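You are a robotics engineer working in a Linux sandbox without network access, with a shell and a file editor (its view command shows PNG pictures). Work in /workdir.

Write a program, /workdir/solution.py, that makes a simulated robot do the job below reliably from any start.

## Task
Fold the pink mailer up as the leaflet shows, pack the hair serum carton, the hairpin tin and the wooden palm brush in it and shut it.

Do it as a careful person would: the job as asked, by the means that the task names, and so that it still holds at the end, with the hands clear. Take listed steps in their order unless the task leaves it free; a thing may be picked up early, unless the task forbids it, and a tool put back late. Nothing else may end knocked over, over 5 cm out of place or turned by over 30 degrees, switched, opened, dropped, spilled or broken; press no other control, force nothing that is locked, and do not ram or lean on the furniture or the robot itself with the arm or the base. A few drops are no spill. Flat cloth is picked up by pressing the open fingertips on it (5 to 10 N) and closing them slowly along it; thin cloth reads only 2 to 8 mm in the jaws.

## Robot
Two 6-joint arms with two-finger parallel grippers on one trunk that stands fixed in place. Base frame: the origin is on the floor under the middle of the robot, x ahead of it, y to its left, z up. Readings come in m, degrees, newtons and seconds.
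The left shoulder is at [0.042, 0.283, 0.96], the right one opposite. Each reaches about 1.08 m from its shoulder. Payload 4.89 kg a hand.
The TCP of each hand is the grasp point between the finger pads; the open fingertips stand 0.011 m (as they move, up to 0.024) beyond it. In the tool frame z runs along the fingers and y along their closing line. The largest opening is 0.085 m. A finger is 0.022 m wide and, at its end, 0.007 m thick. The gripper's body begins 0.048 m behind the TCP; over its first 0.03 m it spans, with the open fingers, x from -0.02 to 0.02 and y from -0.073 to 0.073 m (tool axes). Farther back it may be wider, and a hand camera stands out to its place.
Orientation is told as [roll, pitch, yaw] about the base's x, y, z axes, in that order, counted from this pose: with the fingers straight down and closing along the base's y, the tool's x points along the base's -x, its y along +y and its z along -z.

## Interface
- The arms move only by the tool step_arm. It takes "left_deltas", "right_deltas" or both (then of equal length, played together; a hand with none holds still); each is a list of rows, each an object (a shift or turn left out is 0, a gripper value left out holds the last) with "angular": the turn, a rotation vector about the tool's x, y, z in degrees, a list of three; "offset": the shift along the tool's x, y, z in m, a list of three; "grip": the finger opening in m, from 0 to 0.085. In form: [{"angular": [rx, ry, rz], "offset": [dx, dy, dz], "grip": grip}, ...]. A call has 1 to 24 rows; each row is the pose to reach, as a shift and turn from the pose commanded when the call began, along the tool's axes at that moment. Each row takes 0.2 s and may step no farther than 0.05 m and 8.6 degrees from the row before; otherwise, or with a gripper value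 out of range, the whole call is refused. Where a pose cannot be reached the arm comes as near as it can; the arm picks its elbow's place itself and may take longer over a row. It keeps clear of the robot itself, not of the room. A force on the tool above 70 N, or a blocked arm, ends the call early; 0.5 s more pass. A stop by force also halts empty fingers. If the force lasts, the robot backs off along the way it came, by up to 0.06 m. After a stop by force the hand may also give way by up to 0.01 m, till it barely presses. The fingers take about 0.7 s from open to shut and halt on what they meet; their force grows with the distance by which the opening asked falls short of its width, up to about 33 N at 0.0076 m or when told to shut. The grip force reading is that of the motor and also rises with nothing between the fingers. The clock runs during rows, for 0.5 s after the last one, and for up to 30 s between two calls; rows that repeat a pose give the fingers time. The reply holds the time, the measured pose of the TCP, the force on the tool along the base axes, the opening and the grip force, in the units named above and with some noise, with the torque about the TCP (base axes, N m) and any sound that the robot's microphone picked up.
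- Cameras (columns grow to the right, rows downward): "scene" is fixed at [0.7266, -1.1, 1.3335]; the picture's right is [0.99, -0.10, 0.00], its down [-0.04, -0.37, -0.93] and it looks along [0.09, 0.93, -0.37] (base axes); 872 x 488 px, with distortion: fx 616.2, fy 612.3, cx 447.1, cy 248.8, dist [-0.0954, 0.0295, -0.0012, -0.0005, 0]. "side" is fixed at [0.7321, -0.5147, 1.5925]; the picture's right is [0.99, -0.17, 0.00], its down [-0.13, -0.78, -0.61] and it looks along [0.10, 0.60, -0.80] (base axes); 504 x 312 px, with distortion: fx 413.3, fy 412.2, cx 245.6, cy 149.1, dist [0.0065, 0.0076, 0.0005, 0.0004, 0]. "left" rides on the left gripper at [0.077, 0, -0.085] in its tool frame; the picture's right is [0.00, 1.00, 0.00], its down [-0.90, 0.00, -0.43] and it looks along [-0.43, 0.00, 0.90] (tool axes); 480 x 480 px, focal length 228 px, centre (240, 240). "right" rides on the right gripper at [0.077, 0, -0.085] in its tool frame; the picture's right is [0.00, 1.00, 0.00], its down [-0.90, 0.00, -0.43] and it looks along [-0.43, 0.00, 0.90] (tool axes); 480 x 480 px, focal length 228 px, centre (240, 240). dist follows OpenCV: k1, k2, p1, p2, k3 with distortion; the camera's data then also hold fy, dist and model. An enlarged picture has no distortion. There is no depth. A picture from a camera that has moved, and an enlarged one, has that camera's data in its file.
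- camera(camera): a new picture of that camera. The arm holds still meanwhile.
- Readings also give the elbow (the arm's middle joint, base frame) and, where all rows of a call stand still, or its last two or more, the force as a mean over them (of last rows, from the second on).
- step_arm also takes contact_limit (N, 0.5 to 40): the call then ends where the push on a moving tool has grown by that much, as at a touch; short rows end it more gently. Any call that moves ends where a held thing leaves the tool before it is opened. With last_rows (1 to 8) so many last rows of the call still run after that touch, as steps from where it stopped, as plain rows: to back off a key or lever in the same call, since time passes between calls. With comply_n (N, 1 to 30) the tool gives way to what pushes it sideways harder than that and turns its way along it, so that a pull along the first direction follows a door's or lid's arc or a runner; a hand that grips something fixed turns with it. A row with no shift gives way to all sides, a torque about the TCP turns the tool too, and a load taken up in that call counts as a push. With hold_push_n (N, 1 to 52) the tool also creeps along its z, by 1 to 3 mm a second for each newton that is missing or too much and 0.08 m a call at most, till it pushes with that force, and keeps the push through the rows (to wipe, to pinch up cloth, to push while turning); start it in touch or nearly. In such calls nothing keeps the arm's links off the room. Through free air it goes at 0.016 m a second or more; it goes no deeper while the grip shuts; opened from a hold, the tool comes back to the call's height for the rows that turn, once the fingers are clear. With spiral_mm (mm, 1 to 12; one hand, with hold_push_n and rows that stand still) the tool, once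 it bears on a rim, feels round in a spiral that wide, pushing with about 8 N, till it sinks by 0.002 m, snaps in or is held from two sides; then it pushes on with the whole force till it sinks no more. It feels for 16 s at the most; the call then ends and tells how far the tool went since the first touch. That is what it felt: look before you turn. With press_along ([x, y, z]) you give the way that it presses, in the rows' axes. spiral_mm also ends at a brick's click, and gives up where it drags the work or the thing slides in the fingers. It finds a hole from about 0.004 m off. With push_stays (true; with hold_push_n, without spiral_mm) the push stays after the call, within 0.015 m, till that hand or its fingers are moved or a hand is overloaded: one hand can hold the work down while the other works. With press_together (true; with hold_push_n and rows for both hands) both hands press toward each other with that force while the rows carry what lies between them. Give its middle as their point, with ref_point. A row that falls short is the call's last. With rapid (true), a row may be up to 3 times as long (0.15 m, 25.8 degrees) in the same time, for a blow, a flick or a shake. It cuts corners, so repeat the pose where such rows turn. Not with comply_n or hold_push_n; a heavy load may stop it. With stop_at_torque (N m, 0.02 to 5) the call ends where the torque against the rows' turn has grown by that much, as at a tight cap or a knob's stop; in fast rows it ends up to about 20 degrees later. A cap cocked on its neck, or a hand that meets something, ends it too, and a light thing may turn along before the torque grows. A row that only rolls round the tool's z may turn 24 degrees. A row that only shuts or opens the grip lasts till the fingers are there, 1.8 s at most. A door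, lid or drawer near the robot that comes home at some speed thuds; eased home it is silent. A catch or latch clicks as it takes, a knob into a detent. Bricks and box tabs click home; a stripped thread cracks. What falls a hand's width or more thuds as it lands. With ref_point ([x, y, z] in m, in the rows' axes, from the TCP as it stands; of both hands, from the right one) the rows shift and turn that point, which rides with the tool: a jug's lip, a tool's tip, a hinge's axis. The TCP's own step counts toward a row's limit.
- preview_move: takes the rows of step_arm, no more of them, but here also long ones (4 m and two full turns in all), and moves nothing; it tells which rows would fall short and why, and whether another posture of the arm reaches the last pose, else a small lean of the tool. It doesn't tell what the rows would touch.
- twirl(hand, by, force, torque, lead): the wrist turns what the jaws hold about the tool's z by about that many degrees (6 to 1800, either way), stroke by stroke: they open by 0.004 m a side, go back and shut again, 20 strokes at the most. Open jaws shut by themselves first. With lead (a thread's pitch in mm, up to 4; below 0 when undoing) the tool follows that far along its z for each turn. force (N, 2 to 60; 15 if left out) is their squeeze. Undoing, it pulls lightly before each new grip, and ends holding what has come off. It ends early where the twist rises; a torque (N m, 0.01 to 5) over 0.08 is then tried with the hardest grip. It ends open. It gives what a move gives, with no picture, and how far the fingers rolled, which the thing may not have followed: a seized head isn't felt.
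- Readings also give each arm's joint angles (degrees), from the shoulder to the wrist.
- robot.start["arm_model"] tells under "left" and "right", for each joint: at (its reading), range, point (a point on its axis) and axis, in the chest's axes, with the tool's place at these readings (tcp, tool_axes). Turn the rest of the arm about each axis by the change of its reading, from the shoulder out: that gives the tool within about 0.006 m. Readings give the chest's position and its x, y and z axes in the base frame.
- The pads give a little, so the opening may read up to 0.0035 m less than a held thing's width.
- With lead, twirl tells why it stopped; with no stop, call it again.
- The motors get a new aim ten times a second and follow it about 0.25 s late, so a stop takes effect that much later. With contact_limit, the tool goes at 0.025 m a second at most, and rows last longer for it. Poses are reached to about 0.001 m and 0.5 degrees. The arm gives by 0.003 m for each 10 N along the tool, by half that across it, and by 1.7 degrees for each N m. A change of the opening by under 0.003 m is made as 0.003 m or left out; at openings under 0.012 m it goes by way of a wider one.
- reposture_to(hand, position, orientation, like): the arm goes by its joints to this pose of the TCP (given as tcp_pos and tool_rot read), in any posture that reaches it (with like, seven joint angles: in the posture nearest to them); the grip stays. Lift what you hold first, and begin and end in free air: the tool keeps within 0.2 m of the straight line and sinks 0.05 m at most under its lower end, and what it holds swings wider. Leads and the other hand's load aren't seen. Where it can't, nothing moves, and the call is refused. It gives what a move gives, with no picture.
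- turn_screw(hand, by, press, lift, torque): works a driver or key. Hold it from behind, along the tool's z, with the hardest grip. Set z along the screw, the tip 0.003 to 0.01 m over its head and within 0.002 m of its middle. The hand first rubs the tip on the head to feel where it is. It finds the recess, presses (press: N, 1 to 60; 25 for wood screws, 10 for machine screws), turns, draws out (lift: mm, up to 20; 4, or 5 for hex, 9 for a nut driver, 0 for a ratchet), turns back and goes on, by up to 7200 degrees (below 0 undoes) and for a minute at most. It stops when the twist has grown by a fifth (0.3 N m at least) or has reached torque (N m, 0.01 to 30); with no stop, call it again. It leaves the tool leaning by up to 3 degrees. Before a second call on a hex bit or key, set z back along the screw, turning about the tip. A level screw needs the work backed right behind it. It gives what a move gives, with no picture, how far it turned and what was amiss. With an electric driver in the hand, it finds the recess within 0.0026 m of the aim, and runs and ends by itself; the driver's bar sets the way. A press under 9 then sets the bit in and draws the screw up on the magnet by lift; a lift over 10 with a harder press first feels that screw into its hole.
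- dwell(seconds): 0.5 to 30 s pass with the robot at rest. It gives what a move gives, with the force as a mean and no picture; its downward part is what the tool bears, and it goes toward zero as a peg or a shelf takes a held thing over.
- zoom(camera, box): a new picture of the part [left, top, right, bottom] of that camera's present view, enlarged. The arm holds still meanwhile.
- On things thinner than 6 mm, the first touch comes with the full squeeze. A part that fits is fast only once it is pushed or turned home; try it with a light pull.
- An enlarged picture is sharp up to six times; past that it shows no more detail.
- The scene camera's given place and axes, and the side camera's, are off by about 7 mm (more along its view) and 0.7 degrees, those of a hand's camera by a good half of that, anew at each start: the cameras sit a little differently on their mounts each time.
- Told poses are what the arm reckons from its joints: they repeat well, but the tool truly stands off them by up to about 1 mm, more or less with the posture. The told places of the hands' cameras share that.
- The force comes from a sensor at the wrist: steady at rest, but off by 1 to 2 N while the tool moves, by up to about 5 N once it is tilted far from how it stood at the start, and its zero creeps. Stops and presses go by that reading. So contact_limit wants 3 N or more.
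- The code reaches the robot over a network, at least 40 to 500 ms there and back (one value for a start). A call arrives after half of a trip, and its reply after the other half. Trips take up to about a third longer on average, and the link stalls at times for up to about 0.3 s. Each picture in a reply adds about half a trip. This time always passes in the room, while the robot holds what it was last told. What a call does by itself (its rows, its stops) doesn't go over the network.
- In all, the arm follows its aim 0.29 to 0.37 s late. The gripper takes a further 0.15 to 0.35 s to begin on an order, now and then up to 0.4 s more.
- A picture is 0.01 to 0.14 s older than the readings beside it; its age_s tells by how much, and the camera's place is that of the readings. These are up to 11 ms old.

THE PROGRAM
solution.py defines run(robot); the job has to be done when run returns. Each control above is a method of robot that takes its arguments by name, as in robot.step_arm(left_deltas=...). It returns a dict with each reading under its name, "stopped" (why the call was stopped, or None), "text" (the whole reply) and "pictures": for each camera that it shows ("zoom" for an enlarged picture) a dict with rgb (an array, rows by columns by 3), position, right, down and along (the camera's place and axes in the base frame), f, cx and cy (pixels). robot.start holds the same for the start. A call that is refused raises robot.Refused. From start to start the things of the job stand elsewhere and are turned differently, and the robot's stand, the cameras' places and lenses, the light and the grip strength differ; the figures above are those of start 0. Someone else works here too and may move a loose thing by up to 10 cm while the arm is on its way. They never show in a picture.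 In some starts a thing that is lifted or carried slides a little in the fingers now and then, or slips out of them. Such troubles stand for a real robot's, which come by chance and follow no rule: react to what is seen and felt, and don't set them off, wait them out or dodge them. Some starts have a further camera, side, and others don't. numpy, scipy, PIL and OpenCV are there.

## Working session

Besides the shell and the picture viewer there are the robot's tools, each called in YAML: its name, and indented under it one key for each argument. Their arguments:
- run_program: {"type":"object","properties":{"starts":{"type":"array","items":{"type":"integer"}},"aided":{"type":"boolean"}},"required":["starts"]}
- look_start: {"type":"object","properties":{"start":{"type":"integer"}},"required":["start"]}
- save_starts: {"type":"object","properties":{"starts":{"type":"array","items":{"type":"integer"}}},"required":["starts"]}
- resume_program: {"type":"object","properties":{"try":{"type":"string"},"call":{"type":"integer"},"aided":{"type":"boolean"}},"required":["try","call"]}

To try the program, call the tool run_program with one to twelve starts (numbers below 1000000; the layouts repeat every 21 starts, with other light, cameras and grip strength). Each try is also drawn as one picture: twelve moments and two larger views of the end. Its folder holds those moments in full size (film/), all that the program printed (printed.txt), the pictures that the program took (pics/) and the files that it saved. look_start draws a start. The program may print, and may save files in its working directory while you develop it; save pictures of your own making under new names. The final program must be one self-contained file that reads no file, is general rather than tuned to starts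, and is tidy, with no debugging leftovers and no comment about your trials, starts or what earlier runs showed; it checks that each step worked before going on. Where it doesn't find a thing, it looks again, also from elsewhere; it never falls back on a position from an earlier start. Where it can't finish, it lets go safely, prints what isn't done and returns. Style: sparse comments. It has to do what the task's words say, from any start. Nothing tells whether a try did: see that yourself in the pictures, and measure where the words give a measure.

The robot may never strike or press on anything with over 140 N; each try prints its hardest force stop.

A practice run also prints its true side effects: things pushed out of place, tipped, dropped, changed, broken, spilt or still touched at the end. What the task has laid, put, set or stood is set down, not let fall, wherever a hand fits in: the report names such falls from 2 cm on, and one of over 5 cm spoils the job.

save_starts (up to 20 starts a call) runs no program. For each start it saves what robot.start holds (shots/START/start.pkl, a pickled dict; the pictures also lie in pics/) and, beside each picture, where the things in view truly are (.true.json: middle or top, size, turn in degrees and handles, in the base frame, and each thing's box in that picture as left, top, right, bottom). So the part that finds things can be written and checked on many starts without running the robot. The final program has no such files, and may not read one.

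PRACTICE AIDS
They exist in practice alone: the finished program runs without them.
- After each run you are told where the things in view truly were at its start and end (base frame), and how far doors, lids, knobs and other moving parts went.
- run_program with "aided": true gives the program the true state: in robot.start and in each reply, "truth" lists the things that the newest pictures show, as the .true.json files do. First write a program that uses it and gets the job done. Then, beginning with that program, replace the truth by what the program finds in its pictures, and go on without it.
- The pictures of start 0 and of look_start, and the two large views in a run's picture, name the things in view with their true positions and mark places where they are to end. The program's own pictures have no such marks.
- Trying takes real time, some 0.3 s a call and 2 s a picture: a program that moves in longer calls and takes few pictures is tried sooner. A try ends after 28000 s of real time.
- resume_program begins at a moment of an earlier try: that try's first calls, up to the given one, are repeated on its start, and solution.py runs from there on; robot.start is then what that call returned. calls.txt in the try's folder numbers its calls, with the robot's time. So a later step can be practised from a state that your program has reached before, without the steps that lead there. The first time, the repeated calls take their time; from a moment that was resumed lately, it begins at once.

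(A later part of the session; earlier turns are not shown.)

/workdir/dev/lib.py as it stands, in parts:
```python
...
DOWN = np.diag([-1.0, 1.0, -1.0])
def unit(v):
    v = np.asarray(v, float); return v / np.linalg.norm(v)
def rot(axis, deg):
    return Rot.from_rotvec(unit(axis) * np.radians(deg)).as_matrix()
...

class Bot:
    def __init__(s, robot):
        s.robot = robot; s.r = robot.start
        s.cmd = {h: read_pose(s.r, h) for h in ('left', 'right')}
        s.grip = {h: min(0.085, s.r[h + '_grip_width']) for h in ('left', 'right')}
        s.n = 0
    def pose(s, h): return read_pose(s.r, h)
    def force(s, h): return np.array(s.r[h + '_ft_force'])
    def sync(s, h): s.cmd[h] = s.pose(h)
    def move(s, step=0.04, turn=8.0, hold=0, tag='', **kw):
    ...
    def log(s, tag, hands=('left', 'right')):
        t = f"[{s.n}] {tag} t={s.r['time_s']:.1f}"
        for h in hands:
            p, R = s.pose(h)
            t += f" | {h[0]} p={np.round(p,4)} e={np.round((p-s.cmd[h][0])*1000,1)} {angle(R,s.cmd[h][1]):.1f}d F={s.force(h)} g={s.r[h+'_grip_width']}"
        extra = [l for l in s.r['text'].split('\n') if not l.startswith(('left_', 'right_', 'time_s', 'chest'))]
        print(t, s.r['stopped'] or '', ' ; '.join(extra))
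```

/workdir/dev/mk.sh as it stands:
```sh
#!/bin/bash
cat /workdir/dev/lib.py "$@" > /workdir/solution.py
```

View /tmp/a.png

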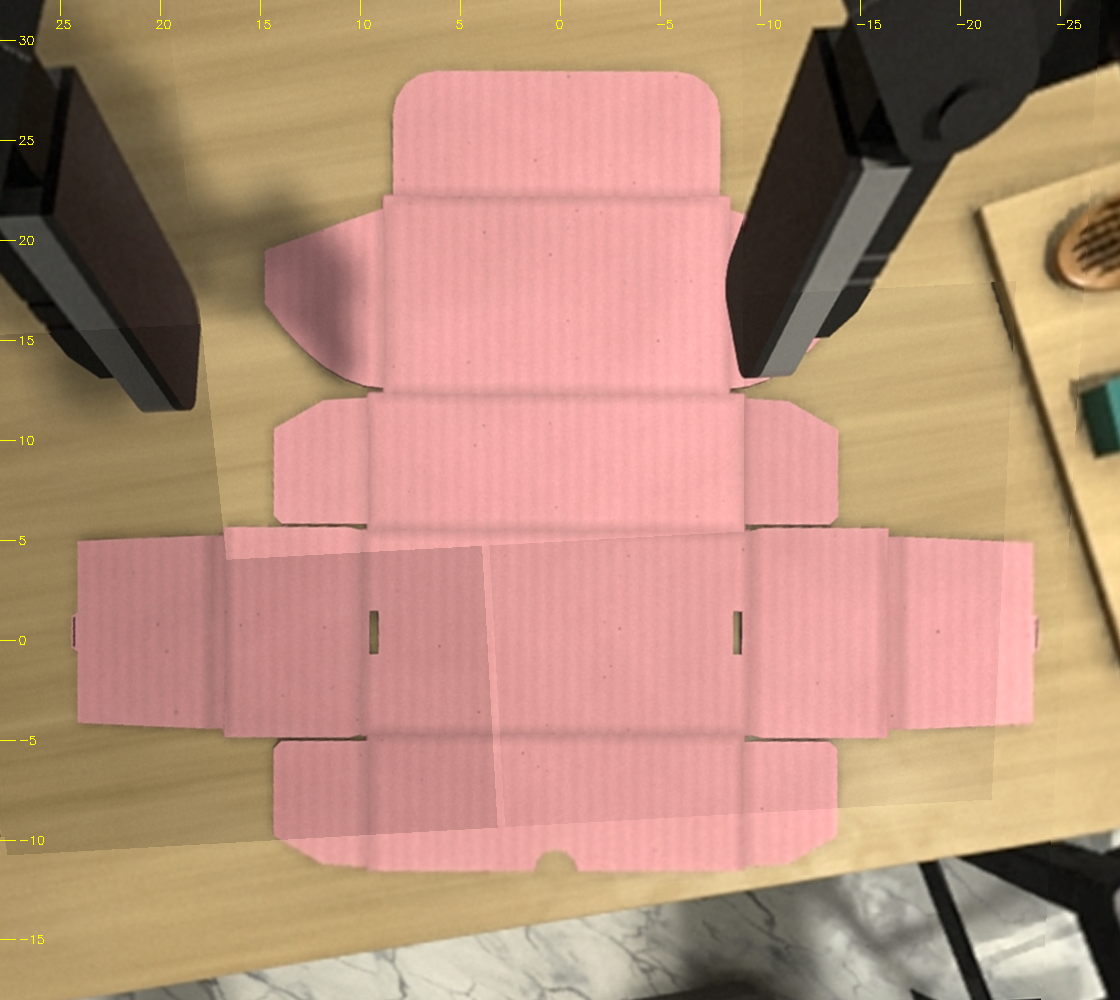

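```bash
cd /workdir; cat >> dev/lib.py <<'E'

def tool(zdir, ydir):
    z = unit(zdir); y = np.asarray(ydir, float); y = unit(y - z * (y @ z))
    return np.column_stack([np.cross(y, z), y, z])
def truth(r):
    return {t['name'].replace('pink mailer ', ''): t for t in r['truth']}
def angles(r):
    T = truth(r)
    s = ' '.join(f"{''.join(w[0] for w in n.split())}={t['now']:.0f}" for n, t in sorted(T.items()) if 'now' in t)
    if 'pink mailer' in T: s += f" M={T['pink mailer']['centre']} {T['pink mailer']['yaw']+90} tilt {T['pink mailer']['tilt']}"
    return s
E
cat > dev/e2.py <<'E'

TIP = 0.024
def run(robot):
    b = Bot(robot)
    m = truth(robot.start)['pink mailer']
    c = np.array(m['centre']); c[2] = 0.74; M = rot(Z, m['yaw'] + 90)
    W = lambda u, v, z: c + M @ [u, v, z]
    RL = M @ rot(X, -25) @ rot(Z, -60) @ DOWN
    RR = M @ rot(Z, 90) @ DOWN
    at = lambda p, R, g=0.0: (p - R[:, 2] * TIP, R, g)
    b.move(left=at(W(0, 0.06, 0.05), RL), right=at(W(-0.14, -0.05, 0.03), RR), hold=3, tag='above')
    b.move(left=at(W(0, 0.06, 0.012), RL), right=at(W(-0.14, -0.05, 0.008), RR), hold=2, tag='near')
    b.move(left=at(W(0, 0.06, -0.003), RL), contact_limit=8, step=0.002, tag='touch')
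    b.move(left=at(b.pose('left')[0] + RL[:, 2] * TIP - [0, 0, 0.004], RL), hold=2, tag='press')
    b.move(right=at(W(-0.14, -0.05, -0.005), RR), contact_limit=3, step=0.001, tag='table')
    p0 = b.pose('right')[0]
    for dz in (0.0, 0.0005, 0.001, 0.0015):
        b.move(right=(p0 + [0, 0, dz], RR), hold=3, tag=f'dz{dz}')
        if b.force('right')[2] < 1.5: break
    p0 = b.cmd['right'][0]
    b.move(right=(p0 + M @ [0.02, 0, 0], RR), contact_limit=3, step=0.001, tag='edge')
    p0 = b.cmd['right'][0]
    b.move(right=(p0, RR), hold=3, tag='stay')
    r = 0.0685
    for th in (3, 6, 10, 15, 20, 30, 40, 50, 60, 70, 80, 90):
        t = np.radians(th)
        b.move(right=(p0 + M @ [r * (1 - np.cos(t)) + 0.0003, 0, r * np.sin(t) * 0.97], RR), hold=3, step=0.004, tag=f'th{th}')
        print(angles(b.r))
        if th in (10, 40, 90):
            print(angles(robot.camera(camera='scene')))
    b.move(right=(p0 + M @ [-0.02, 0, r], RR), hold=3, step=0.01, tag='back')
    print(angles(robot.camera(camera='scene')))
    robot.dwell(seconds=10)
    print(angles(robot.camera(camera='scene')))
E
dev/mk.sh dev/e2.py
```

```text
(no output)
```

run_program:
  starts: [9]
  aided: true

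```text
start 9: the program ran to its end; ended at 63 s after 27 calls; force stops 0; side effects: gift box is still touched; picture: runs/005_start9/film.png
truly, at the start (base frame, m): pink mailer middle [0.776, 0.173, 0.741], turned -99.0 degrees; hair serum carton middle [0.838, -0.153, 0.757], turned -85.0 degrees; pink mailer inside top [0.78, 0.172, 0.743], turned -99.0 degrees; hairpin tin middle [0.754, -0.167, 0.756], turned -78.0 degrees; wooden palm brush middle [0.922, -0.14, 0.757], turned -75.0 degrees; pink mailer left front ear middle [0.712, 0.302, 0.741], turned to -0.0 degrees (shut 90.0, open 0.0); pink mailer front wall middle [0.691, 0.187, 0.741], turned to 0.0 degrees (shut 90.0, open 0.0); pink mailer left outer wall middle [0.798, 0.304, 0.741], turned to -0.0 degrees (shut 90.0, open 0.0); goods board middle [0.838, -0.153, 0.744], turned -81.0 degrees; pink mailer left wall top middle [0.804, 0.341, 0.741], turned to -0.0 degrees (shut 90.0, open 0.0); pink mailer left inner wall middle [0.81, 0.378, 0.741], turned to -0.0 degrees (shut 90.0, open 0.0); pink mailer left back ear middle [0.878, 0.275, 0.741], turned to 0.0 degrees (shut 90.0, open 0.0); pink mailer back wall middle [0.861, 0.158, 0.741], turned to -0.0 degrees (shut 90.0, open 0.0); pink mailer right inner wall middle [0.742, -0.032, 0.741], turned to -0.0 degrees (shut 90.0, open 0.0); pink mailer right front ear middle [0.673, 0.07, 0.741], turned to -0.0 degrees (shut 90.0, open 0.0); hair towel middle [0.989, -0.393, 0.758], its own corners [[0.944, -0.27, 0.744], [1.063, -0.308, 0.743], [1.13, -0.418, 0.743], [0.932, -0.479, 0.743]], 34% lying open
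truly, at the end (base frame, m): pink mailer middle [0.776, 0.173, 0.741], turned -99.0 degrees; hair serum carton middle [0.838, -0.153, 0.757], turned -85.0 degrees; pink mailer inside top [0.78, 0.172, 0.743], turned -99.0 degrees; hairpin tin middle [0.754, -0.167, 0.756], turned -78.0 degrees; wooden palm brush middle [0.922, -0.14, 0.757], turned -75.0 degrees; pink mailer left outer wall middle [0.798, 0.304, 0.741], turned to 0.0 degrees (shut 90.0, open 0.0); pink mailer left front ear middle [0.712, 0.302, 0.742], turned to 0.0 degrees (shut 90.0, open 0.0); pink mailer left back ear middle [0.878, 0.275, 0.742], turned to 0.0 degrees (shut 90.0, open 0.0); pink mailer left wall top middle [0.804, 0.341, 0.741], turned to -0.0 degrees (shut 90.0, open 0.0); pink mailer front wall middle [0.691, 0.187, 0.741], turned to 0.0 degrees (shut 90.0, open 0.0); pink mailer back wall middle [0.861, 0.158, 0.741], turned to 0.0 degrees (shut 90.0, open 0.0); pink mailer right front ear middle [0.673, 0.07, 0.742], turned to -0.0 degrees (shut 90.0, open 0.0); pink mailer left inner wall middle [0.81, 0.378, 0.741], turned to 0.0 degrees (shut 90.0, open 0.0); pink mailer left lid wing middle [0.962, 0.256, 0.741], turned to 0.0 degrees (shut 90.0, open 0.0); pink mailer lid middle [0.944, 0.145, 0.741], turned to -0.0 degrees (shut 90.0, open 0.0); pink mailer right outer wall middle [0.754, 0.041, 0.741], turned to -0.0 degrees (shut 90.0, open 0.0)
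truly, parts that move: pink mailer left front ear turns from 90 (shut) to 0 (open) degrees: -0 at the start, -0 to -0 on the way, 0 at the end; pink mailer front wall turns from 90 (shut) to 0 (open) degrees: 0 at the start, 0 to 0 on the way, 0 at the end; pink mailer left outer wall turns from 90 (shut) to 0 (open) degrees: -0 at the start, -0 to -0 on the way, 0 at the end; pink mailer left wall top turns from 90 (shut) to 0 (open) degrees: -0 at the start, -0 to -0 on the way, -0 at the end; pink mailer left inner wall turns from 90 (shut) to 0 (open) degrees: -0 at the start, -0 to -0 on the way, 0 at the end; pink mailer left back ear turns from 90 (shut) to 0 (open) degrees: 0 at the start, 0 to 0 on the way, 0 at the end; pink mailer back wall turns from 90 (shut) to 0 (open) degrees: -0 at the start, -0 to -0 on the way, 0 at the end; pink mailer right inner wall turns from 90 (shut) to 0 (open) degrees: -0 at the start, -0 to -0 on the way, -0 at the end
lwt=-0 rfe=-0 row=-0 rwt=-0 M=[0.776, 0.173, 0.741] -9.0 tilt 0
[14] th30 t=32.0 | r p=[0.6425 0.1441 0.7967] e=[-0.3 -0.  -0.3] 0.1d F=[-0.5 -0.5  0.2] g=0.0  right joints allow a turn about the tool's z of: [220.0, -120.0]
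bw=0 fw=0 lbe=0 lfe=0 liw=-0 llw=0 low=0 lwt=-0 rfe=-0 row=-0 rwt=-0 M=[0.776, 0.173, 0.741] -9.0 tilt 0
[15] th40 t=34.3 | r p=[0.6497 0.1429 0.8065] e=[ 0.2 -0.1 -0. ] 0.1d F=[-0.3 -0.2 -0.2] g=0.0  right joints allow a turn about the tool's z of: [220.0, -120.0]
bw=0 fw=0 lbe=0 lfe=0 liw=-0 llw=0 low=0 lwt=-0 rfe=-0 row=-0 rwt=-0 M=[0.776, 0.173, 0.741] -9.0 tilt 0
bw=0 fw=0 lbe=0 lfe=0 liw=-0 llw=0 low=0 lwt=-0 rfe=-0 row=-0 rwt=-0 M=[0.776, 0.173, 0.741] -9.0 tilt 0
[16] th50 t=37.3 | r p=[0.6577 0.1408 0.8148] e=[-0.2 -0.9  0.1] 0.1d F=[-0.2 -0.1  0.4] g=0.0  right joints allow a turn about the tool's z of: [220.0, -120.0]
bw=-0 fw=0 lbe=0 lfe=0 liw=-0 llw=0 low=0 lwt=-0 rfe=-0 row=-0 rwt=-0 M=[0.776, 0.173, 0.741] -9.0 tilt 0
[17] th60 t=39.6 | r p=[0.6672 0.1398 0.8208] e=[-0.3 -0.4 -0.5] 0.1d F=[-0.2 -0.5  0.4] g=0.0  right joints allow a turn about the tool's z of: [220.0, -120.0]
bw=-0 fw=0 lbe=0 lfe=0 liw=-0 llw=0 low=0 lwt=-0 rfe=-0 row=-0 rwt=-0 M=[0.776, 0.173, 0.741] -9.0 tilt 0
[18] th70 t=41.9 | r p=[0.6774 0.1382 0.8261] e=[-0.8 -0.3 -0.1] 0.1d F=[-0.4 -0.1  0.4] g=0.0  right joints allow a turn about the tool's z of: [220.0, -120.0]
bw=0 fw=0 lbe=0 lfe=0 liw=-0 llw=0 low=0 lwt=-0 rfe=-0 row=-0 rwt=-0 M=[0.776, 0.173, 0.741] -9.0 tilt 0
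[19] th80 t=44.2 | r p=[0.6886 0.1363 0.8289] e=[-1.  -0.4 -0.3] 0.1d F=[-0.3 -0.7  0.2] g=0.0  right joints allow a turn about the tool's z of: [220.0, -120.0]
bw=0 fw=0 lbe=0 lfe=0 liw=0 llw=0 low=0 lwt=-0 rfe=-0 row=-0 rwt=-0 M=[0.776, 0.173, 0.741] -9.0 tilt 0
[20] th90 t=46.5 | r p=[0.7012 0.1344 0.8301] e=[-0.2 -0.4 -0.1] 0.1d F=[-0.7 -0.2  0.1] g=0.0  right joints allow a turn about the tool's z of: [220.0, -120.0]
bw=0 fw=0 lbe=0 lfe=0 liw=0 llw=0 low=0 lwt=-0 rfe=-0 row=-0 rwt=-0 M=[0.776, 0.173, 0.741] -9.0 tilt 0
bw=0 fw=0 lbe=0 lfe=0 liw=0 llw=0 low=0 lwt=-0 rfe=-0 row=-0 rwt=-0 M=[0.776, 0.173, 0.741] -9.0 tilt 0
[21] back t=50.7 | r p=[0.6135 0.1482 0.8324] e=[-0.1 -0.5  0.1] 0.1d F=[ 0.1 -0.2  0.9] g=0.0  right joints allow a turn about the tool's z of: [220.0, -130.0]
bw=0 fw=0 lbe=0 lfe=0 liw=0 llw=0 low=0 lwt=-0 l=-0 rfe=-0 row=-0 M=[0.776, 0.173, 0.741] -9.0 tilt 0
bw=0 fw=0 lbe=0 lfe=0 liw=0 llw=0 low=0 lwt=-0 l=-0 rfe=-0 row=-0 M=[0.776, 0.173, 0.741] -9.0 tilt 0
```

```bash
cd /workdir; grep '^\[' runs/005_start9/printed.txt | cut -c1-230 | head -14
```

```text
[1] above t=4.1 | l p=[0.7862 0.2426 0.8119] e=[-0.8  0.3  0.1] 0.2d F=[ 0.7 -1.  -0.2] g=0.0 | r p=[0.6295 0.1459 0.7936] e=[-0.4  0.4 -0.4] 0.2d F=[ 0.  -0.1  0.7] g=0.0  left joints allow a turn about the tool's z of: [100.0, -
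[2] near t=5.8 | l p=[0.7863 0.2424 0.7735] e=[-0.7  0.1 -0.3] 0.2d F=[ 0.5 -1.2 -0.1] g=0.0 | r p=[0.6293 0.1458 0.7717] e=[-0.6  0.3 -0.3] 0.1d F=[-0.1 -0.3  1.1] g=0.0  left joints allow a turn about the tool's z of: [100.0, -2
[3] touch t=8.1 | l p=[0.7865 0.2425 0.7696] e=[-0.5  0.2 10.8] 0.2d F=[ 0.8 -0.9  0.9] g=0.0 stopped in row 6 (left hand): the force on the tool changed by as much as was asked; the commanded pose now lies on the row's line, as f
[4] press t=9.8 | l p=[0.7865 0.2427 0.7692] e=[0.  0.2 3.6] 0.2d F=[-1.2 -1.1  8.2] g=0.0  left joints allow a turn about the tool's z of: [100.0, -250.0]
[5] table t=13.0 | r p=[0.6292 0.1462 0.7637] e=[-0.7  0.7  4.7] 0.1d F=[-0.2 -0.5  1.1] g=0.0 stopped in row 11 (right hand): the force on the tool changed by as much as was asked; the commanded pose now lies on the row's line, a
[6] dz0.0 t=14.9 | r p=[0.6293 0.1462 0.7637] e=[0.1 0.  0. ] 0.1d F=[ 0.  -0.2  1.1] g=0.0  right joints allow a turn about the tool's z of: [220.0, -130.0]
[7] edge t=17.1 | r p=[0.6334 0.1456 0.7638] e=[-15.6   2.5   0.1] 0.1d F=[-0.3 -0.4  0.6] g=0.0 stopped in row 7 (right hand): the force on the tool changed by as much as was asked; the commanded pose now lies on the row's line, 
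[8] stay t=19.1 | r p=[0.6334 0.1457 0.7638] e=[0.  0.1 0. ] 0.1d F=[-0.6 -0.4  0.7] g=0.0  right joints allow a turn about the tool's z of: [220.0, -130.0]
[9] th3 t=20.9 | r p=[0.6335 0.1456 0.7666] e=[-0.3  0.1 -0.7] 0.1d F=[-0.6 -0.1  0.2] g=0.0  right joints allow a turn about the tool's z of: [220.0, -130.0]
[10] th6 t=22.8 | r p=[0.634  0.1449 0.7705] e=[-0.1 -0.6 -0.2] 0.1d F=[-0.4  0.1 -0.1] g=0.0  right joints allow a turn about the tool's z of: [220.0, -130.0]
[11] th10 t=24.9 | r p=[0.6342 0.1451 0.7746] e=[-0.5 -0.3 -0.7] 0.1d F=[-0.7  0.1  0.3] g=0.0  right joints allow a turn about the tool's z of: [220.0, -130.0]
[12] th15 t=27.7 | r p=[0.6359 0.1443 0.7809] e=[-0.1 -0.9 -0.1] 0.1d F=[-0.6 -0.3 -0.1] g=0.0  right joints allow a turn about the tool's z of: [220.0, -130.0]
[13] th20 t=29.7 | r p=[0.6376 0.1447 0.7861] e=[-0.2 -0.2 -0.4] 0.1d F=[-0.6 -0.6  0.5] g=0.0  right joints allow a turn about the tool's z of: [220.0, -120.0]
[14] th30 t=32.0 | r p=[0.6425 0.1441 0.7967] e=[-0.3 -0.  -0.3] 0.1d F=[-0.5 -0.5  0.2] g=0.0  right joints allow a turn about the tool's z of: [220.0, -120.0]
```

View /workdir/runs/005_start9/film.png

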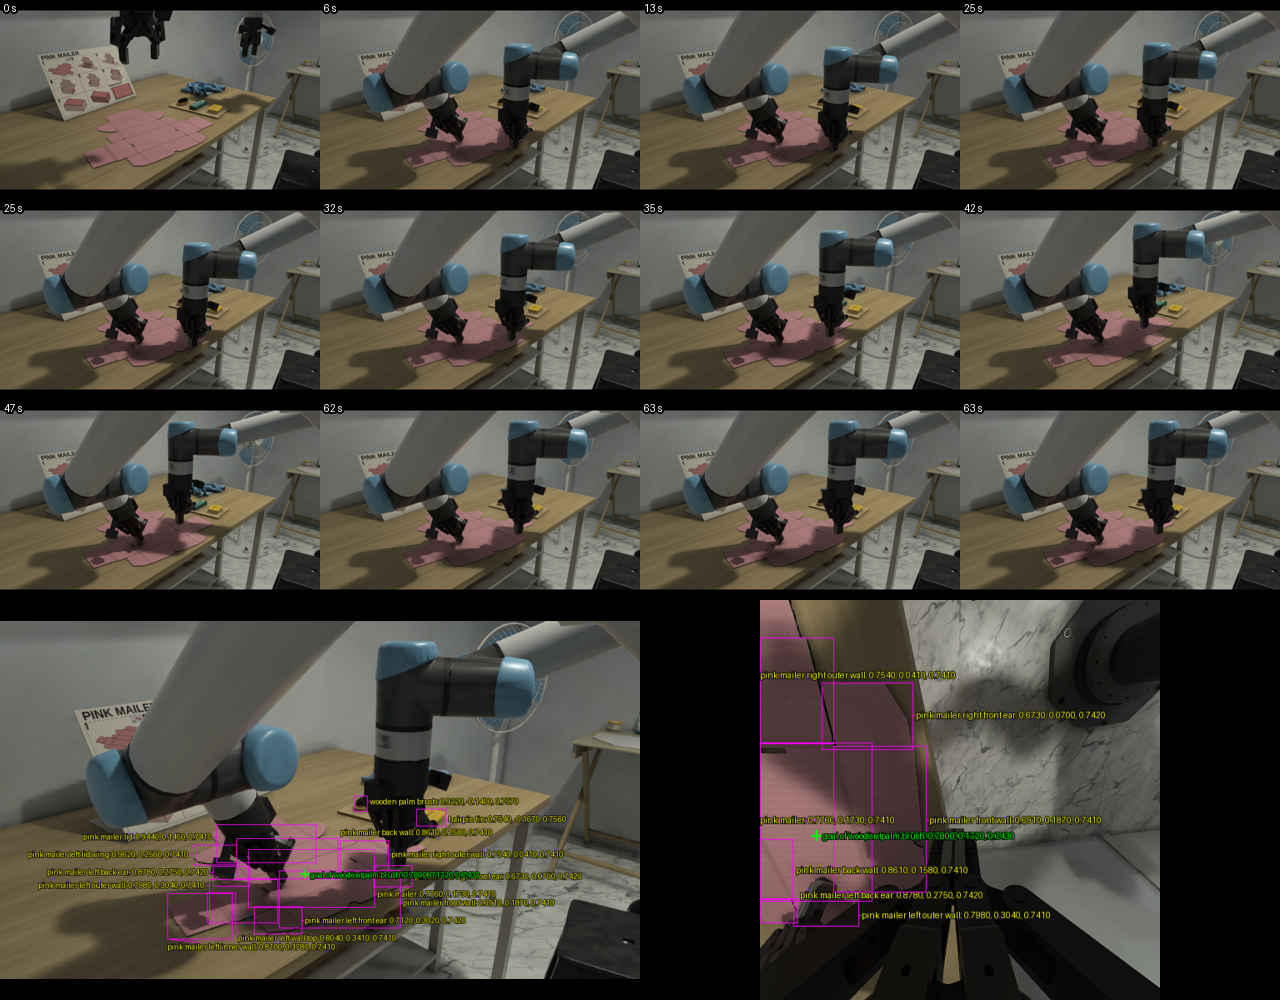

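```bash
cd /workdir; grep '^\[7\]' runs/005_start9/printed.txt; 
python3 - <<'E'
s=open('dev/lib.py').read()
s=s.replace("""if not l.startswith(('left_', 'right_', 'time_s', 'chest'))]
        print(t, s.r['stopped'] or '', ' ; '.join(extra))""","""if not l.startswith(('left_', 'right_', 'time_s', 'chest', 'left joints', 'right joints', 'stopped in'))]
        print(t, (s.r['stopped'] or '')[:90], ' ; '.join(extra), angles(s.r) if s.r.get('truth') else '')""")
open('dev/lib.py','w').write(s)
E
cat > dev/e2.py <<'E'

TIP = 0.0237
def run(robot):
    b = Bot(robot)
    m = truth(robot.start)['pink mailer']
    c = np.array(m['centre']); c[2] = 0.74; M = rot(Z, m['yaw'] + 90)
    W = lambda u, v, z: c + M @ [u, v, z]
    RL = M @ rot(X, -25) @ rot(Z, -60) @ DOWN
    RR = M @ rot(Z, 90) @ DOWN
    at = lambda p, R, g=0.0: (p - R[:, 2] * TIP, R, g)
    b.move(left=at(W(0, 0.06, 0.05), RL), right=at(W(-0.135, -0.05, 0.03), RR), hold=3, tag='above')
    b.move(left=at(W(0, 0.06, 0.012), RL), right=at(W(-0.135, -0.05, 0.0008), RR), hold=2, tag='near')
    b.move(left=at(W(0, 0.06, 0.001), RL), step=0.002, hold=2, tag='press')
    b.move(right=at(W(-0.120, -0.05, 0.0008), RR), contact_limit=4, step=0.001, tag='edge')
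    p0 = b.cmd['right'][0]
    b.move(right=(p0, RR), hold=3, tag='stay')
    p0 = p0 + M @ [0.0006, 0, 0]
    b.move(right=(p0, RR), hold=3, tag='stay')
    r = 0.0685
    for th in (3, 6, 10, 15, 20, 30, 40, 50, 60, 70, 80, 90):
        t = np.radians(th)
        b.move(right=(p0 + M @ [r * (1 - np.cos(t)) + 0.0003, 0, r * np.sin(t) * 0.97], RR), hold=3, step=0.004, tag=f'th{th}')
        if th in (10, 40, 90):
            print(angles(robot.camera(camera='scene')))
    b.move(right=(p0 + M @ [-0.02, 0, r], RR), hold=3, step=0.01, tag='back')
    print(angles(robot.camera(camera='scene')))
    robot.dwell(seconds=10)
    print(angles(robot.camera(camera='scene')))
    print('.' * 3000)
E
dev/mk.sh dev/e2.py
```

```text
[7] edge t=17.1 | r p=[0.6334 0.1456 0.7638] e=[-15.6   2.5   0.1] 0.1d F=[-0.3 -0.4  0.6] g=0.0 stopped in row 7 (right hand): the force on the tool changed by as much as was asked; the commanded pose now lies on the row's line, as far along as the tool got right joints allow a turn about the tool's z of: [220.0, -130.0] ; stopped in row 7 (right hand): the force on the tool changed by as much as was asked; the commanded pose now lies on the row's line, as far along as the tool got
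```

run_program:
  starts: [9]
  aided: true

```text
start 9: the program ran to its end; ended at 60 s after 25 calls; force stops 0; side effects: gift box is still touched; picture: runs/006_start9/film.png
truly, at the start (base frame, m): pink mailer middle [0.776, 0.173, 0.741], turned -99.0 degrees; hair serum carton middle [0.838, -0.153, 0.757], turned -85.0 degrees; pink mailer inside top [0.78, 0.172, 0.743], turned -99.0 degrees; hairpin tin middle [0.754, -0.167, 0.756], turned -78.0 degrees; wooden palm brush middle [0.922, -0.14, 0.757], turned -75.0 degrees; pink mailer left front ear middle [0.712, 0.302, 0.741], turned to -0.0 degrees (shut 90.0, open 0.0); pink mailer front wall middle [0.691, 0.187, 0.741], turned to 0.0 degrees (shut 90.0, open 0.0); pink mailer left outer wall middle [0.798, 0.304, 0.741], turned to -0.0 degrees (shut 90.0, open 0.0); goods board middle [0.838, -0.153, 0.744], turned -81.0 degrees; pink mailer left wall top middle [0.804, 0.341, 0.741], turned to -0.0 degrees (shut 90.0, open 0.0); pink mailer left inner wall middle [0.81, 0.378, 0.741], turned to -0.0 degrees (shut 90.0, open 0.0); pink mailer left back ear middle [0.878, 0.275, 0.741], turned to 0.0 degrees (shut 90.0, open 0.0); pink mailer back wall middle [0.861, 0.158, 0.741], turned to -0.0 degrees (shut 90.0, open 0.0); pink mailer right inner wall middle [0.742, -0.032, 0.741], turned to -0.0 degrees (shut 90.0, open 0.0); pink mailer right front ear middle [0.673, 0.07, 0.741], turned to -0.0 degrees (shut 90.0, open 0.0); hair towel middle [0.989, -0.393, 0.758], its own corners [[0.944, -0.27, 0.744], [1.063, -0.308, 0.743], [1.13, -0.418, 0.743], [0.932, -0.479, 0.743]], 34% lying open
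truly, at the end (base frame, m): pink mailer middle [0.776, 0.173, 0.741], turned -99.0 degrees; hair serum carton middle [0.838, -0.153, 0.757], turned -85.0 degrees; pink mailer inside top [0.78, 0.172, 0.743], turned -99.0 degrees; hairpin tin middle [0.754, -0.167, 0.756], turned -78.0 degrees; wooden palm brush middle [0.922, -0.14, 0.757], turned -75.0 degrees; pink mailer left outer wall middle [0.798, 0.304, 0.741], turned to 0.0 degrees (shut 90.0, open 0.0); pink mailer left front ear middle [0.712, 0.302, 0.742], turned to 0.0 degrees (shut 90.0, open 0.0); pink mailer left back ear middle [0.879, 0.275, 0.742], turned to 0.0 degrees (shut 90.0, open 0.0); pink mailer left wall top middle [0.804, 0.341, 0.742], turned to -0.0 degrees (shut 90.0, open 0.0); pink mailer front wall middle [0.691, 0.187, 0.741], turned to 0.0 degrees (shut 90.0, open 0.0); pink mailer back wall middle [0.861, 0.158, 0.741], turned to 0.0 degrees (shut 90.0, open 0.0); pink mailer right front ear middle [0.673, 0.07, 0.742], turned to 0.0 degrees (shut 90.0, open 0.0); pink mailer left inner wall middle [0.81, 0.378, 0.741], turned to -0.0 degrees (shut 90.0, open 0.0); pink mailer left lid wing middle [0.962, 0.256, 0.741], turned to 0.0 degrees (shut 90.0, open 0.0); pink mailer lid middle [0.944, 0.145, 0.742], turned to -0.0 degrees (shut 90.0, open 0.0); pink mailer right outer wall middle [0.754, 0.041, 0.741], turned to -0.0 degrees (shut 90.0, open 0.0)
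truly, parts that move: pink mailer left front ear turns from 90 (shut) to 0 (open) degrees: -0 at the start, -0 to -0 on the way, 0 at the end; pink mailer front wall turns from 90 (shut) to 0 (open) degrees: 0 at the start, 0 to 0 on the way, 0 at the end; pink mailer left outer wall turns from 90 (shut) to 0 (open) degrees: -0 at the start, -0 to -0 on the way, 0 at the end; pink mailer left wall top turns from 90 (shut) to 0 (open) degrees: -0 at the start, -0 to -0 on the way, -0 at the end; pink mailer left inner wall turns from 90 (shut) to 0 (open) degrees: -0 at the start, -0 to -0 on the way, -0 at the end; pink mailer left back ear turns from 90 (shut) to 0 (open) degrees: 0 at the start, 0 to 0 on the way, 0 at the end; pink mailer back wall turns from 90 (shut) to 0 (open) degrees: -0 at the start, -0 to -0 on the way, 0 at the end; pink mailer right inner wall turns from 90 (shut) to 0 (open) degrees: -0 at the start, -0 to -0 on the way, -0 at the end
...........................................................................................................................................................................................................................................................................................................................................................................................................................................................................................................................................................................................................................................................................................................................................................................................................................................................................................................................................................................................................................................................................................................................................................................................................................................................................................................................................................................................................................................................................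........................................................................................................................................................................................................................................................................................................................................................................................................................................................................................................................................................................................................................................................................................................................................................................................................................................................................................................................................................................................................................................................................................................................
```

```bash
cd /workdir; cat > dev/last.sh <<'E'
#!/bin/bash
d=$(ls -d /workdir/runs/* | tail -1); echo $d; grep -v '^\.\.\.' $d/printed.txt | cut -c1-${1:-260}
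E
chmod +x dev/last.sh; dev/last.sh
```

```text
/workdir/runs/006_start9
[1] above t=4.1 | l p=[0.7864 0.2426 0.8116] e=[-0.6  0.4  0.1] 0.0d F=[ 0.4 -0.6 -0.2] g=0.0 | r p=[0.6346 0.1452 0.7935] e=[-0.2  0.5 -0.2] 0.2d F=[-0.2 -0.2  0.6] g=0.0   bw=-0 fw=0 lbe=0 lfe=-0 liw=-0 llw=0 low=-0 lwt=-0 rfe=-0 row=-0 rwt=-0 M=[0.776, 0.17
[2] near t=5.8 | l p=[0.7866 0.2424 0.7732] e=[-0.4  0.2 -0.3] 0.0d F=[ 0.8 -1.1 -0.1] g=0.0 | r p=[0.6346 0.1451 0.7639] e=[-0.2  0.4 -0.6] 0.2d F=[-0.2 -0.3  1.1] g=0.0   bw=-0 fw=0 lbe=0 lfe=-0 liw=-0 llw=0 low=-0 lwt=-0 rfe=-0 row=-0 rwt=-0 M=[0.776, 0.173
[3] press t=8.5 | l p=[0.7868 0.2427 0.7689] e=[-0.2  0.5  6.4] 0.2d F=[-3.7 -1.5 14.2] g=0.0   bw=0 fw=0 lbe=0 lfe=0 liw=-0 llw=0 low=0 lwt=-0 rfe=0 row=-0 rwt=-0 M=[0.776, 0.173, 0.741] -9.0 tilt 0
[4] edge t=12.1 | r p=[0.6459 0.1435 0.7662] e=[-3.8  1.1  1.7] 0.2d F=[-1.5 -1.   4. ] g=0.0 stopped in row 13 (right hand): the force on the tool changed by as much as was asked; the  bw=0 fw=-0 lbe=0 lfe=0 liw=-0 llw=0 low=0 lwt=-0 rfe=0 row=0 rwt=-0 M=[0.7
[5] stay t=14.0 | r p=[0.6458 0.1435 0.7663] e=[-0.1  0.   0.1] 0.1d F=[ 1.3 -0.7  3.1] g=0.0   bw=0 fw=-0 lbe=0 lfe=0 liw=-0 llw=0 low=0 lwt=-0 rfe=0 row=0 rwt=-0 M=[0.776, 0.173, 0.741] -9.0 tilt 0
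[6] stay t=15.9 | r p=[0.6459 0.1435 0.7662] e=[-0.6  0.1  0. ] 0.2d F=[-1.5 -1.4  3.9] g=0.0   bw=0 fw=-0 lbe=0 lfe=0 liw=-0 llw=0 low=0 lwt=-0 rfe=0 row=0 rwt=-0 M=[0.776, 0.173, 0.741] -9.0 tilt 0
[7] th3 t=17.8 | r p=[0.6459 0.1434 0.7679] e=[-1.   0.1 -1.8] 0.2d F=[-0.4 -0.7  0.1] g=0.0   bw=0 fw=0 lbe=0 lfe=0 liw=-0 llw=0 low=0 lwt=-0 rfe=0 row=0 rwt=-0 M=[0.776, 0.173, 0.741] -9.0 tilt 0
[8] th6 t=19.7 | r p=[0.6462 0.143  0.7717] e=[-1.  -0.3 -1.4] 0.2d F=[-0.4 -0.4  0.1] g=0.0   bw=0 fw=0 lbe=0 lfe=0 liw=-0 llw=0 low=0 lwt=-0 rfe=0 row=0 rwt=-0 M=[0.776, 0.173, 0.741] -9.0 tilt 0
[9] th10 t=21.8 | r p=[0.6468 0.1439 0.7757] e=[-1.   0.7 -2. ] 0.2d F=[-0.2 -0.5  0. ] g=0.0   bw=0 fw=0 lbe=0 lfe=0 liw=-0 llw=0 low=0 lwt=-0 rfe=0 row=-0 rwt=-0 M=[0.776, 0.173, 0.741] -9.0 tilt 0
bw=0 fw=0 lbe=0 lfe=0 liw=-0 llw=0 low=0 lwt=-0 rfe=0 row=-0 rwt=-0 M=[0.776, 0.173, 0.741] -9.0 tilt 0
[10] th15 t=24.5 | r p=[0.648  0.1425 0.7815] e=[-1.1 -0.5 -1.9] 0.2d F=[-0.7  0.   0. ] g=0.0   bw=0 fw=0 lbe=0 lfe=0 liw=-0 llw=0 low=0 lwt=-0 rfe=0 row=-0 rwt=-0 M=[0.776, 0.173, 0.741] -9.0 tilt 0
[11] th20 t=26.6 | r p=[0.6502 0.1431 0.7867] e=[-0.7  0.4 -2.2] 0.2d F=[ 0.  -0.1  0.7] g=0.0   bw=0 fw=0 lbe=0 lfe=0 liw=-0 llw=0 low=0 lwt=-0 rfe=0 row=-0 rwt=-0 M=[0.776, 0.173, 0.741] -9.0 tilt 0
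[12] th30 t=29.0 | r p=[0.6547 0.1422 0.7975] e=[-1.2  0.3 -1.9] 0.2d F=[-0.5 -0.8  0. ] g=0.0   bw=0 fw=0 lbe=0 lfe=0 liw=-0 llw=0 low=0 lwt=-0 rfe=0 row=-0 rwt=-0 M=[0.776, 0.173, 0.741] -9.0 tilt 0
[13] th40 t=31.3 | r p=[0.6623 0.1408 0.8066] e=[-0.3 -0.1 -2.3] 0.2d F=[-0.1  0.1  0.7] g=0.0   bw=0 fw=0 lbe=0 lfe=0 liw=-0 llw=0 low=0 lwt=-0 rfe=0 row=-0 rwt=-0 M=[0.776, 0.173, 0.741] -9.0 tilt 0
bw=0 fw=0 lbe=0 lfe=0 liw=-0 llw=0 low=0 lwt=-0 rfe=0 row=-0 rwt=-0 M=[0.776, 0.173, 0.741] -9.0 tilt 0
[14] th50 t=34.3 | r p=[0.6703 0.1388 0.8148] e=[-0.7 -0.7 -2.3] 0.2d F=[-0.4  0.   0.4] g=0.0   bw=0 fw=0 lbe=0 lfe=0 liw=-0 llw=0 low=0 lwt=-0 rfe=0 row=-0 rwt=-0 M=[0.776, 0.173, 0.741] -9.0 tilt 0
[15] th60 t=36.6 | r p=[0.6803 0.1378 0.8218] e=[-0.3 -0.2 -1.9] 0.2d F=[-0.4 -0.6  0.1] g=0.0   bw=0 fw=0 lbe=0 lfe=0 liw=-0 llw=0 low=0 lwt=-0 rfe=0 row=-0 rwt=-0 M=[0.776, 0.173, 0.741] -9.0 tilt 0
[16] th70 t=38.8 | r p=[0.6905 0.1363 0.8264] e=[-0.8 -0.  -2.2] 0.2d F=[-0.5 -0.4  0. ] g=0.0   bw=0 fw=0 lbe=0 lfe=0 liw=-0 llw=0 low=0 lwt=-0 rfe=0 row=-0 rwt=-0 M=[0.776, 0.173, 0.741] -9.0 tilt 0
[17] th80 t=41.1 | r p=[0.7019 0.1345 0.8296] e=[-0.8 -0.  -2. ] 0.2d F=[-0.6 -0.2  0. ] g=0.0   bw=0 fw=0 lbe=0 lfe=0 liw=-0 llw=0 low=0 lwt=-0 rfe=0 row=-0 rwt=-0 M=[0.776, 0.173, 0.741] -9.0 tilt 0
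[18] th90 t=43.4 | r p=[0.7139 0.1326 0.8301] e=[-0.5 -0.  -2.5] 0.2d F=[-0.3 -0.3  0.8] g=0.0   bw=0 fw=0 lbe=0 lfe=0 liw=-0 llw=0 low=0 lwt=-0 rfe=0 row=-0 rwt=-0 M=[0.776, 0.173, 0.741] -9.0 tilt 0
bw=0 fw=0 lbe=0 lfe=0 liw=-0 llw=0 low=0 lwt=-0 rfe=0 row=-0 rwt=-0 M=[0.776, 0.173, 0.741] -9.0 tilt 0
[19] back t=47.6 | r p=[0.6258 0.1458 0.833 ] e=[-0.9 -0.7 -1.7] 0.2d F=[0.2 0.1 0.3] g=0.0   bw=0 fw=0 lbe=0 lfe=0 liw=-0 llw=0 low=0 lwt=-0 l=-0 rfe=0 row=-0 M=[0.776, 0.173, 0.741] -9.0 tilt 0
bw=0 fw=0 lbe=0 lfe=0 liw=-0 llw=0 low=0 lwt=-0 l=-0 rfe=0 row=-0 M=[0.776, 0.173, 0.741] -9.0 tilt 0
bw=0 fw=0 lbe=0 lfe=0 liw=-0 llw=0 low=0 lwt=-0 l=-0 rfe=0 row=-0 M=[0.776, 0.173, 0.741] -9.0 tilt 0
```

```bash
cd /workdir; python3 - <<'E'
s=open('dev/lib.py').read()
s=s.replace("class Bot:","""LOG = open('log.txt', 'w')
def print(*a):
    LOG.write(' '.join(str(x) for x in a) + '\\n'); LOG.flush()

class Bot:""")
s=s.replace("angles(s.r) if s.r.get('truth') else '')","angles(s.r) if s.r.get('truth') and s.show else '')").replace("s.n = 0","s.n = 0; s.show = True")
open('dev/lib.py','w').write(s)
E
cat > dev/last.sh <<'E'
#!/bin/bash
d=$(ls -d /workdir/runs/* | tail -1); echo $d; cat $d/printed.txt | tail -20;  cat $(find $d -name log.txt) | cut -c1-${1:-260}
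E
cat > dev/e2.py <<'E'

TIP = 0.0237
def run(robot):
    b = Bot(robot); b.show = False
    m = truth(robot.start)['pink mailer']
    c = np.array(m['centre']); c[2] = 0.74; M = rot(Z, m['yaw'] + 90)
    W = lambda u, v, z: c + M @ [u, v, z]
    RL = M @ rot(X, -25) @ rot(Z, -60) @ DOWN
    RR = M @ rot(Z, 90) @ DOWN
    at = lambda p, R, g=0.0: (p - R[:, 2] * TIP, R, g)
    b.move(left=at(W(0, 0.06, 0.05), RL), right=at(W(-0.135, -0.05, 0.03), RR), hold=3, tag='above')
    b.move(left=at(W(0, 0.06, 0.012), RL), right=at(W(-0.135, -0.05, 0.0008), RR), hold=2, tag='near')
    b.move(left=at(W(0, 0.06, 0.000), RL), step=0.002, hold=2, tag='press')
    def rep(tag):
        p, R = b.pose('right'); print('   ', tag, np.round(M.T @ (p - c) * 1000, 1), np.round(M.T @ b.force('right'), 1), truth(b.r)['front wall']['now'])
    log = b.log; b.log = lambda *a: None
    robot.zoom(camera='scene', box=[500, 330, 620, 400])
    for u in np.arange(-0.129, -0.1205, 0.001):
        b.move(right=at(W(u, -0.05, 0.0008), RR), hold=2); rep(f'outer {u:.3f}')
    robot.zoom(camera='scene', box=[500, 330, 620, 400])
    RR = M @ DOWN
    b.move(right=[at(W(-0.135, -0.05, 0.02), b.cmd['right'][1]), at(W(-0.137, -0.05, 0.02), RR), at(W(-0.137, -0.05, 0.0008), RR)], hold=2)
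    for u in np.arange(-0.133, -0.1245, 0.001):
        b.move(right=at(W(u, -0.05, 0.0008), RR), hold=2); rep(f'side {u:.3f}')
    robot.zoom(camera='scene', box=[500, 330, 620, 400])
    RR = M @ rot(Y, -8) @ rot(Z, 90) @ DOWN
    g = 0.04
    def pad(u, z):
        return (W(u, -0.05, z) - RR[:, 2] * 0.022 - RR[:, 1] * g / 2, RR, g)
    b.move(right=[at(W(-0.137, -0.05, 0.02), b.cmd['right'][1]), pad(-0.126, 0.02), pad(-0.126, 0.005)], hold=2)
    for z in np.arange(0.004, -0.002, -0.0005):
        b.move(right=pad(-0.126, z), hold=2); rep(f'down {z:.4f}')
        if b.force('right')[2] > 1.8: break
    z += 0.0008
    for u in np.arange(-0.123, -0.1145, 0.001):
        b.move(right=pad(u, z), hold=2); rep(f'pad {u:.3f}')
        if b.force('right')[0] < -7: break
    robot.zoom(camera='scene', box=[500, 330, 620, 400])
    for dz in (0.002, 0.004, 0.007, 0.01, 0.015):
        b.move(right=pad(u + dz * dz / 0.137, z + dz), hold=2); rep(f'up {dz:.3f}')
    robot.zoom(camera='scene', box=[500, 330, 620, 400])
E
dev/mk.sh dev/e2.py
```

```text
(no output)
```

run_program:
  starts: [9]
  aided: true

```text
start 9: the program ran to its end; ended at 92 s after 52 calls; force stops 0; side effects: gift box is still touched; picture: runs/007_start9/film.png
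truly, at the start (base frame, m): pink mailer middle [0.776, 0.173, 0.741], turned -99.0 degrees; hair serum carton middle [0.838, -0.153, 0.757], turned -85.0 degrees; pink mailer inside top [0.78, 0.172, 0.743], turned -99.0 degrees; hairpin tin middle [0.754, -0.167, 0.756], turned -78.0 degrees; wooden palm brush middle [0.922, -0.14, 0.757], turned -75.0 degrees; pink mailer left front ear middle [0.712, 0.302, 0.741], turned to -0.0 degrees (shut 90.0, open 0.0); pink mailer front wall middle [0.691, 0.187, 0.741], turned to 0.0 degrees (shut 90.0, open 0.0); pink mailer left outer wall middle [0.798, 0.304, 0.741], turned to -0.0 degrees (shut 90.0, open 0.0); goods board middle [0.838, -0.153, 0.744], turned -81.0 degrees; pink mailer left wall top middle [0.804, 0.341, 0.741], turned to -0.0 degrees (shut 90.0, open 0.0); pink mailer left inner wall middle [0.81, 0.378, 0.741], turned to -0.0 degrees (shut 90.0, open 0.0); pink mailer left back ear middle [0.878, 0.275, 0.741], turned to 0.0 degrees (shut 90.0, open 0.0); pink mailer back wall middle [0.861, 0.158, 0.741], turned to -0.0 degrees (shut 90.0, open 0.0); pink mailer right inner wall middle [0.742, -0.032, 0.741], turned to -0.0 degrees (shut 90.0, open 0.0); pink mailer right front ear middle [0.673, 0.07, 0.741], turned to -0.0 degrees (shut 90.0, open 0.0); hair towel middle [0.989, -0.393, 0.758], its own corners [[0.944, -0.27, 0.744], [1.063, -0.308, 0.743], [1.13, -0.418, 0.743], [0.932, -0.479, 0.743]], 34% lying open
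truly, at the end (base frame, m): pink mailer middle [0.78, 0.173, 0.741], turned -98.0 degrees; hair serum carton middle [0.838, -0.153, 0.757], turned -85.0 degrees; pink mailer inside top [0.784, 0.172, 0.743], turned -98.0 degrees; hairpin tin middle [0.754, -0.167, 0.756], turned -78.0 degrees; wooden palm brush middle [0.922, -0.14, 0.757], turned -75.0 degrees; pink mailer front wall middle [0.695, 0.184, 0.742], turned to 0.1 degrees (shut 90.0, open 0.0); pink mailer left outer wall middle [0.798, 0.305, 0.742], turned to 0.0 degrees (shut 90.0, open 0.0); pink mailer right front ear middle [0.68, 0.067, 0.742], turned to 0.0 degrees (shut 90.0, open 0.0); pink mailer left front ear middle [0.712, 0.301, 0.742], turned to 0.0 degrees (shut 90.0, open 0.0); pink mailer left back ear middle [0.879, 0.278, 0.742], turned to 0.0 degrees (shut 90.0, open 0.0); pink mailer left wall top middle [0.803, 0.342, 0.742], turned to -0.0 degrees (shut 90.0, open 0.0); pink mailer back wall middle [0.865, 0.161, 0.741], turned to 0.0 degrees (shut 90.0, open 0.0); pink mailer right outer wall middle [0.762, 0.041, 0.742], turned to 0.0 degrees (shut 90.0, open 0.0); pink mailer left inner wall middle [0.807, 0.379, 0.742], turned to -0.0 degrees (shut 90.0, open 0.0); pink mailer right wall top middle [0.757, 0.003, 0.742], turned to -0.0 degrees (shut 90.0, open 0.0); pink mailer left lid wing middle [0.963, 0.262, 0.741], turned to 0.0 degrees (shut 90.0, open 0.0)
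truly, parts that move: pink mailer left front ear turns from 90 (shut) to 0 (open) degrees: -0 at the start, -0 to -0 on the way, 0 at the end; pink mailer front wall turns from 90 (shut) to 0 (open) degrees: 0 at the start, 0 to 0.1 on the way, 0.1 at the end; pink mailer left outer wall turns from 90 (shut) to 0 (open) degrees: -0 at the start, -0 to -0 on the way, 0 at the end; pink mailer left wall top turns from 90 (shut) to 0 (open) degrees: -0 at the start, -0 to -0 on the way, -0 at the end; pink mailer left inner wall turns from 90 (shut) to 0 (open) degrees: -0 at the start, -0 to -0 on the way, -0 at the end; pink mailer left back ear turns from 90 (shut) to 0 (open) degrees: 0 at the start, 0 to 0 on the way, 0 at the end; pink mailer back wall turns from 90 (shut) to 0 (open) degrees: -0 at the start, -0 to -0 on the way, 0 at the end; pink mailer right inner wall turns from 90 (shut) to 0 (open) degrees: -0 at the start, -0 to -0 on the way, -0 at the end
```

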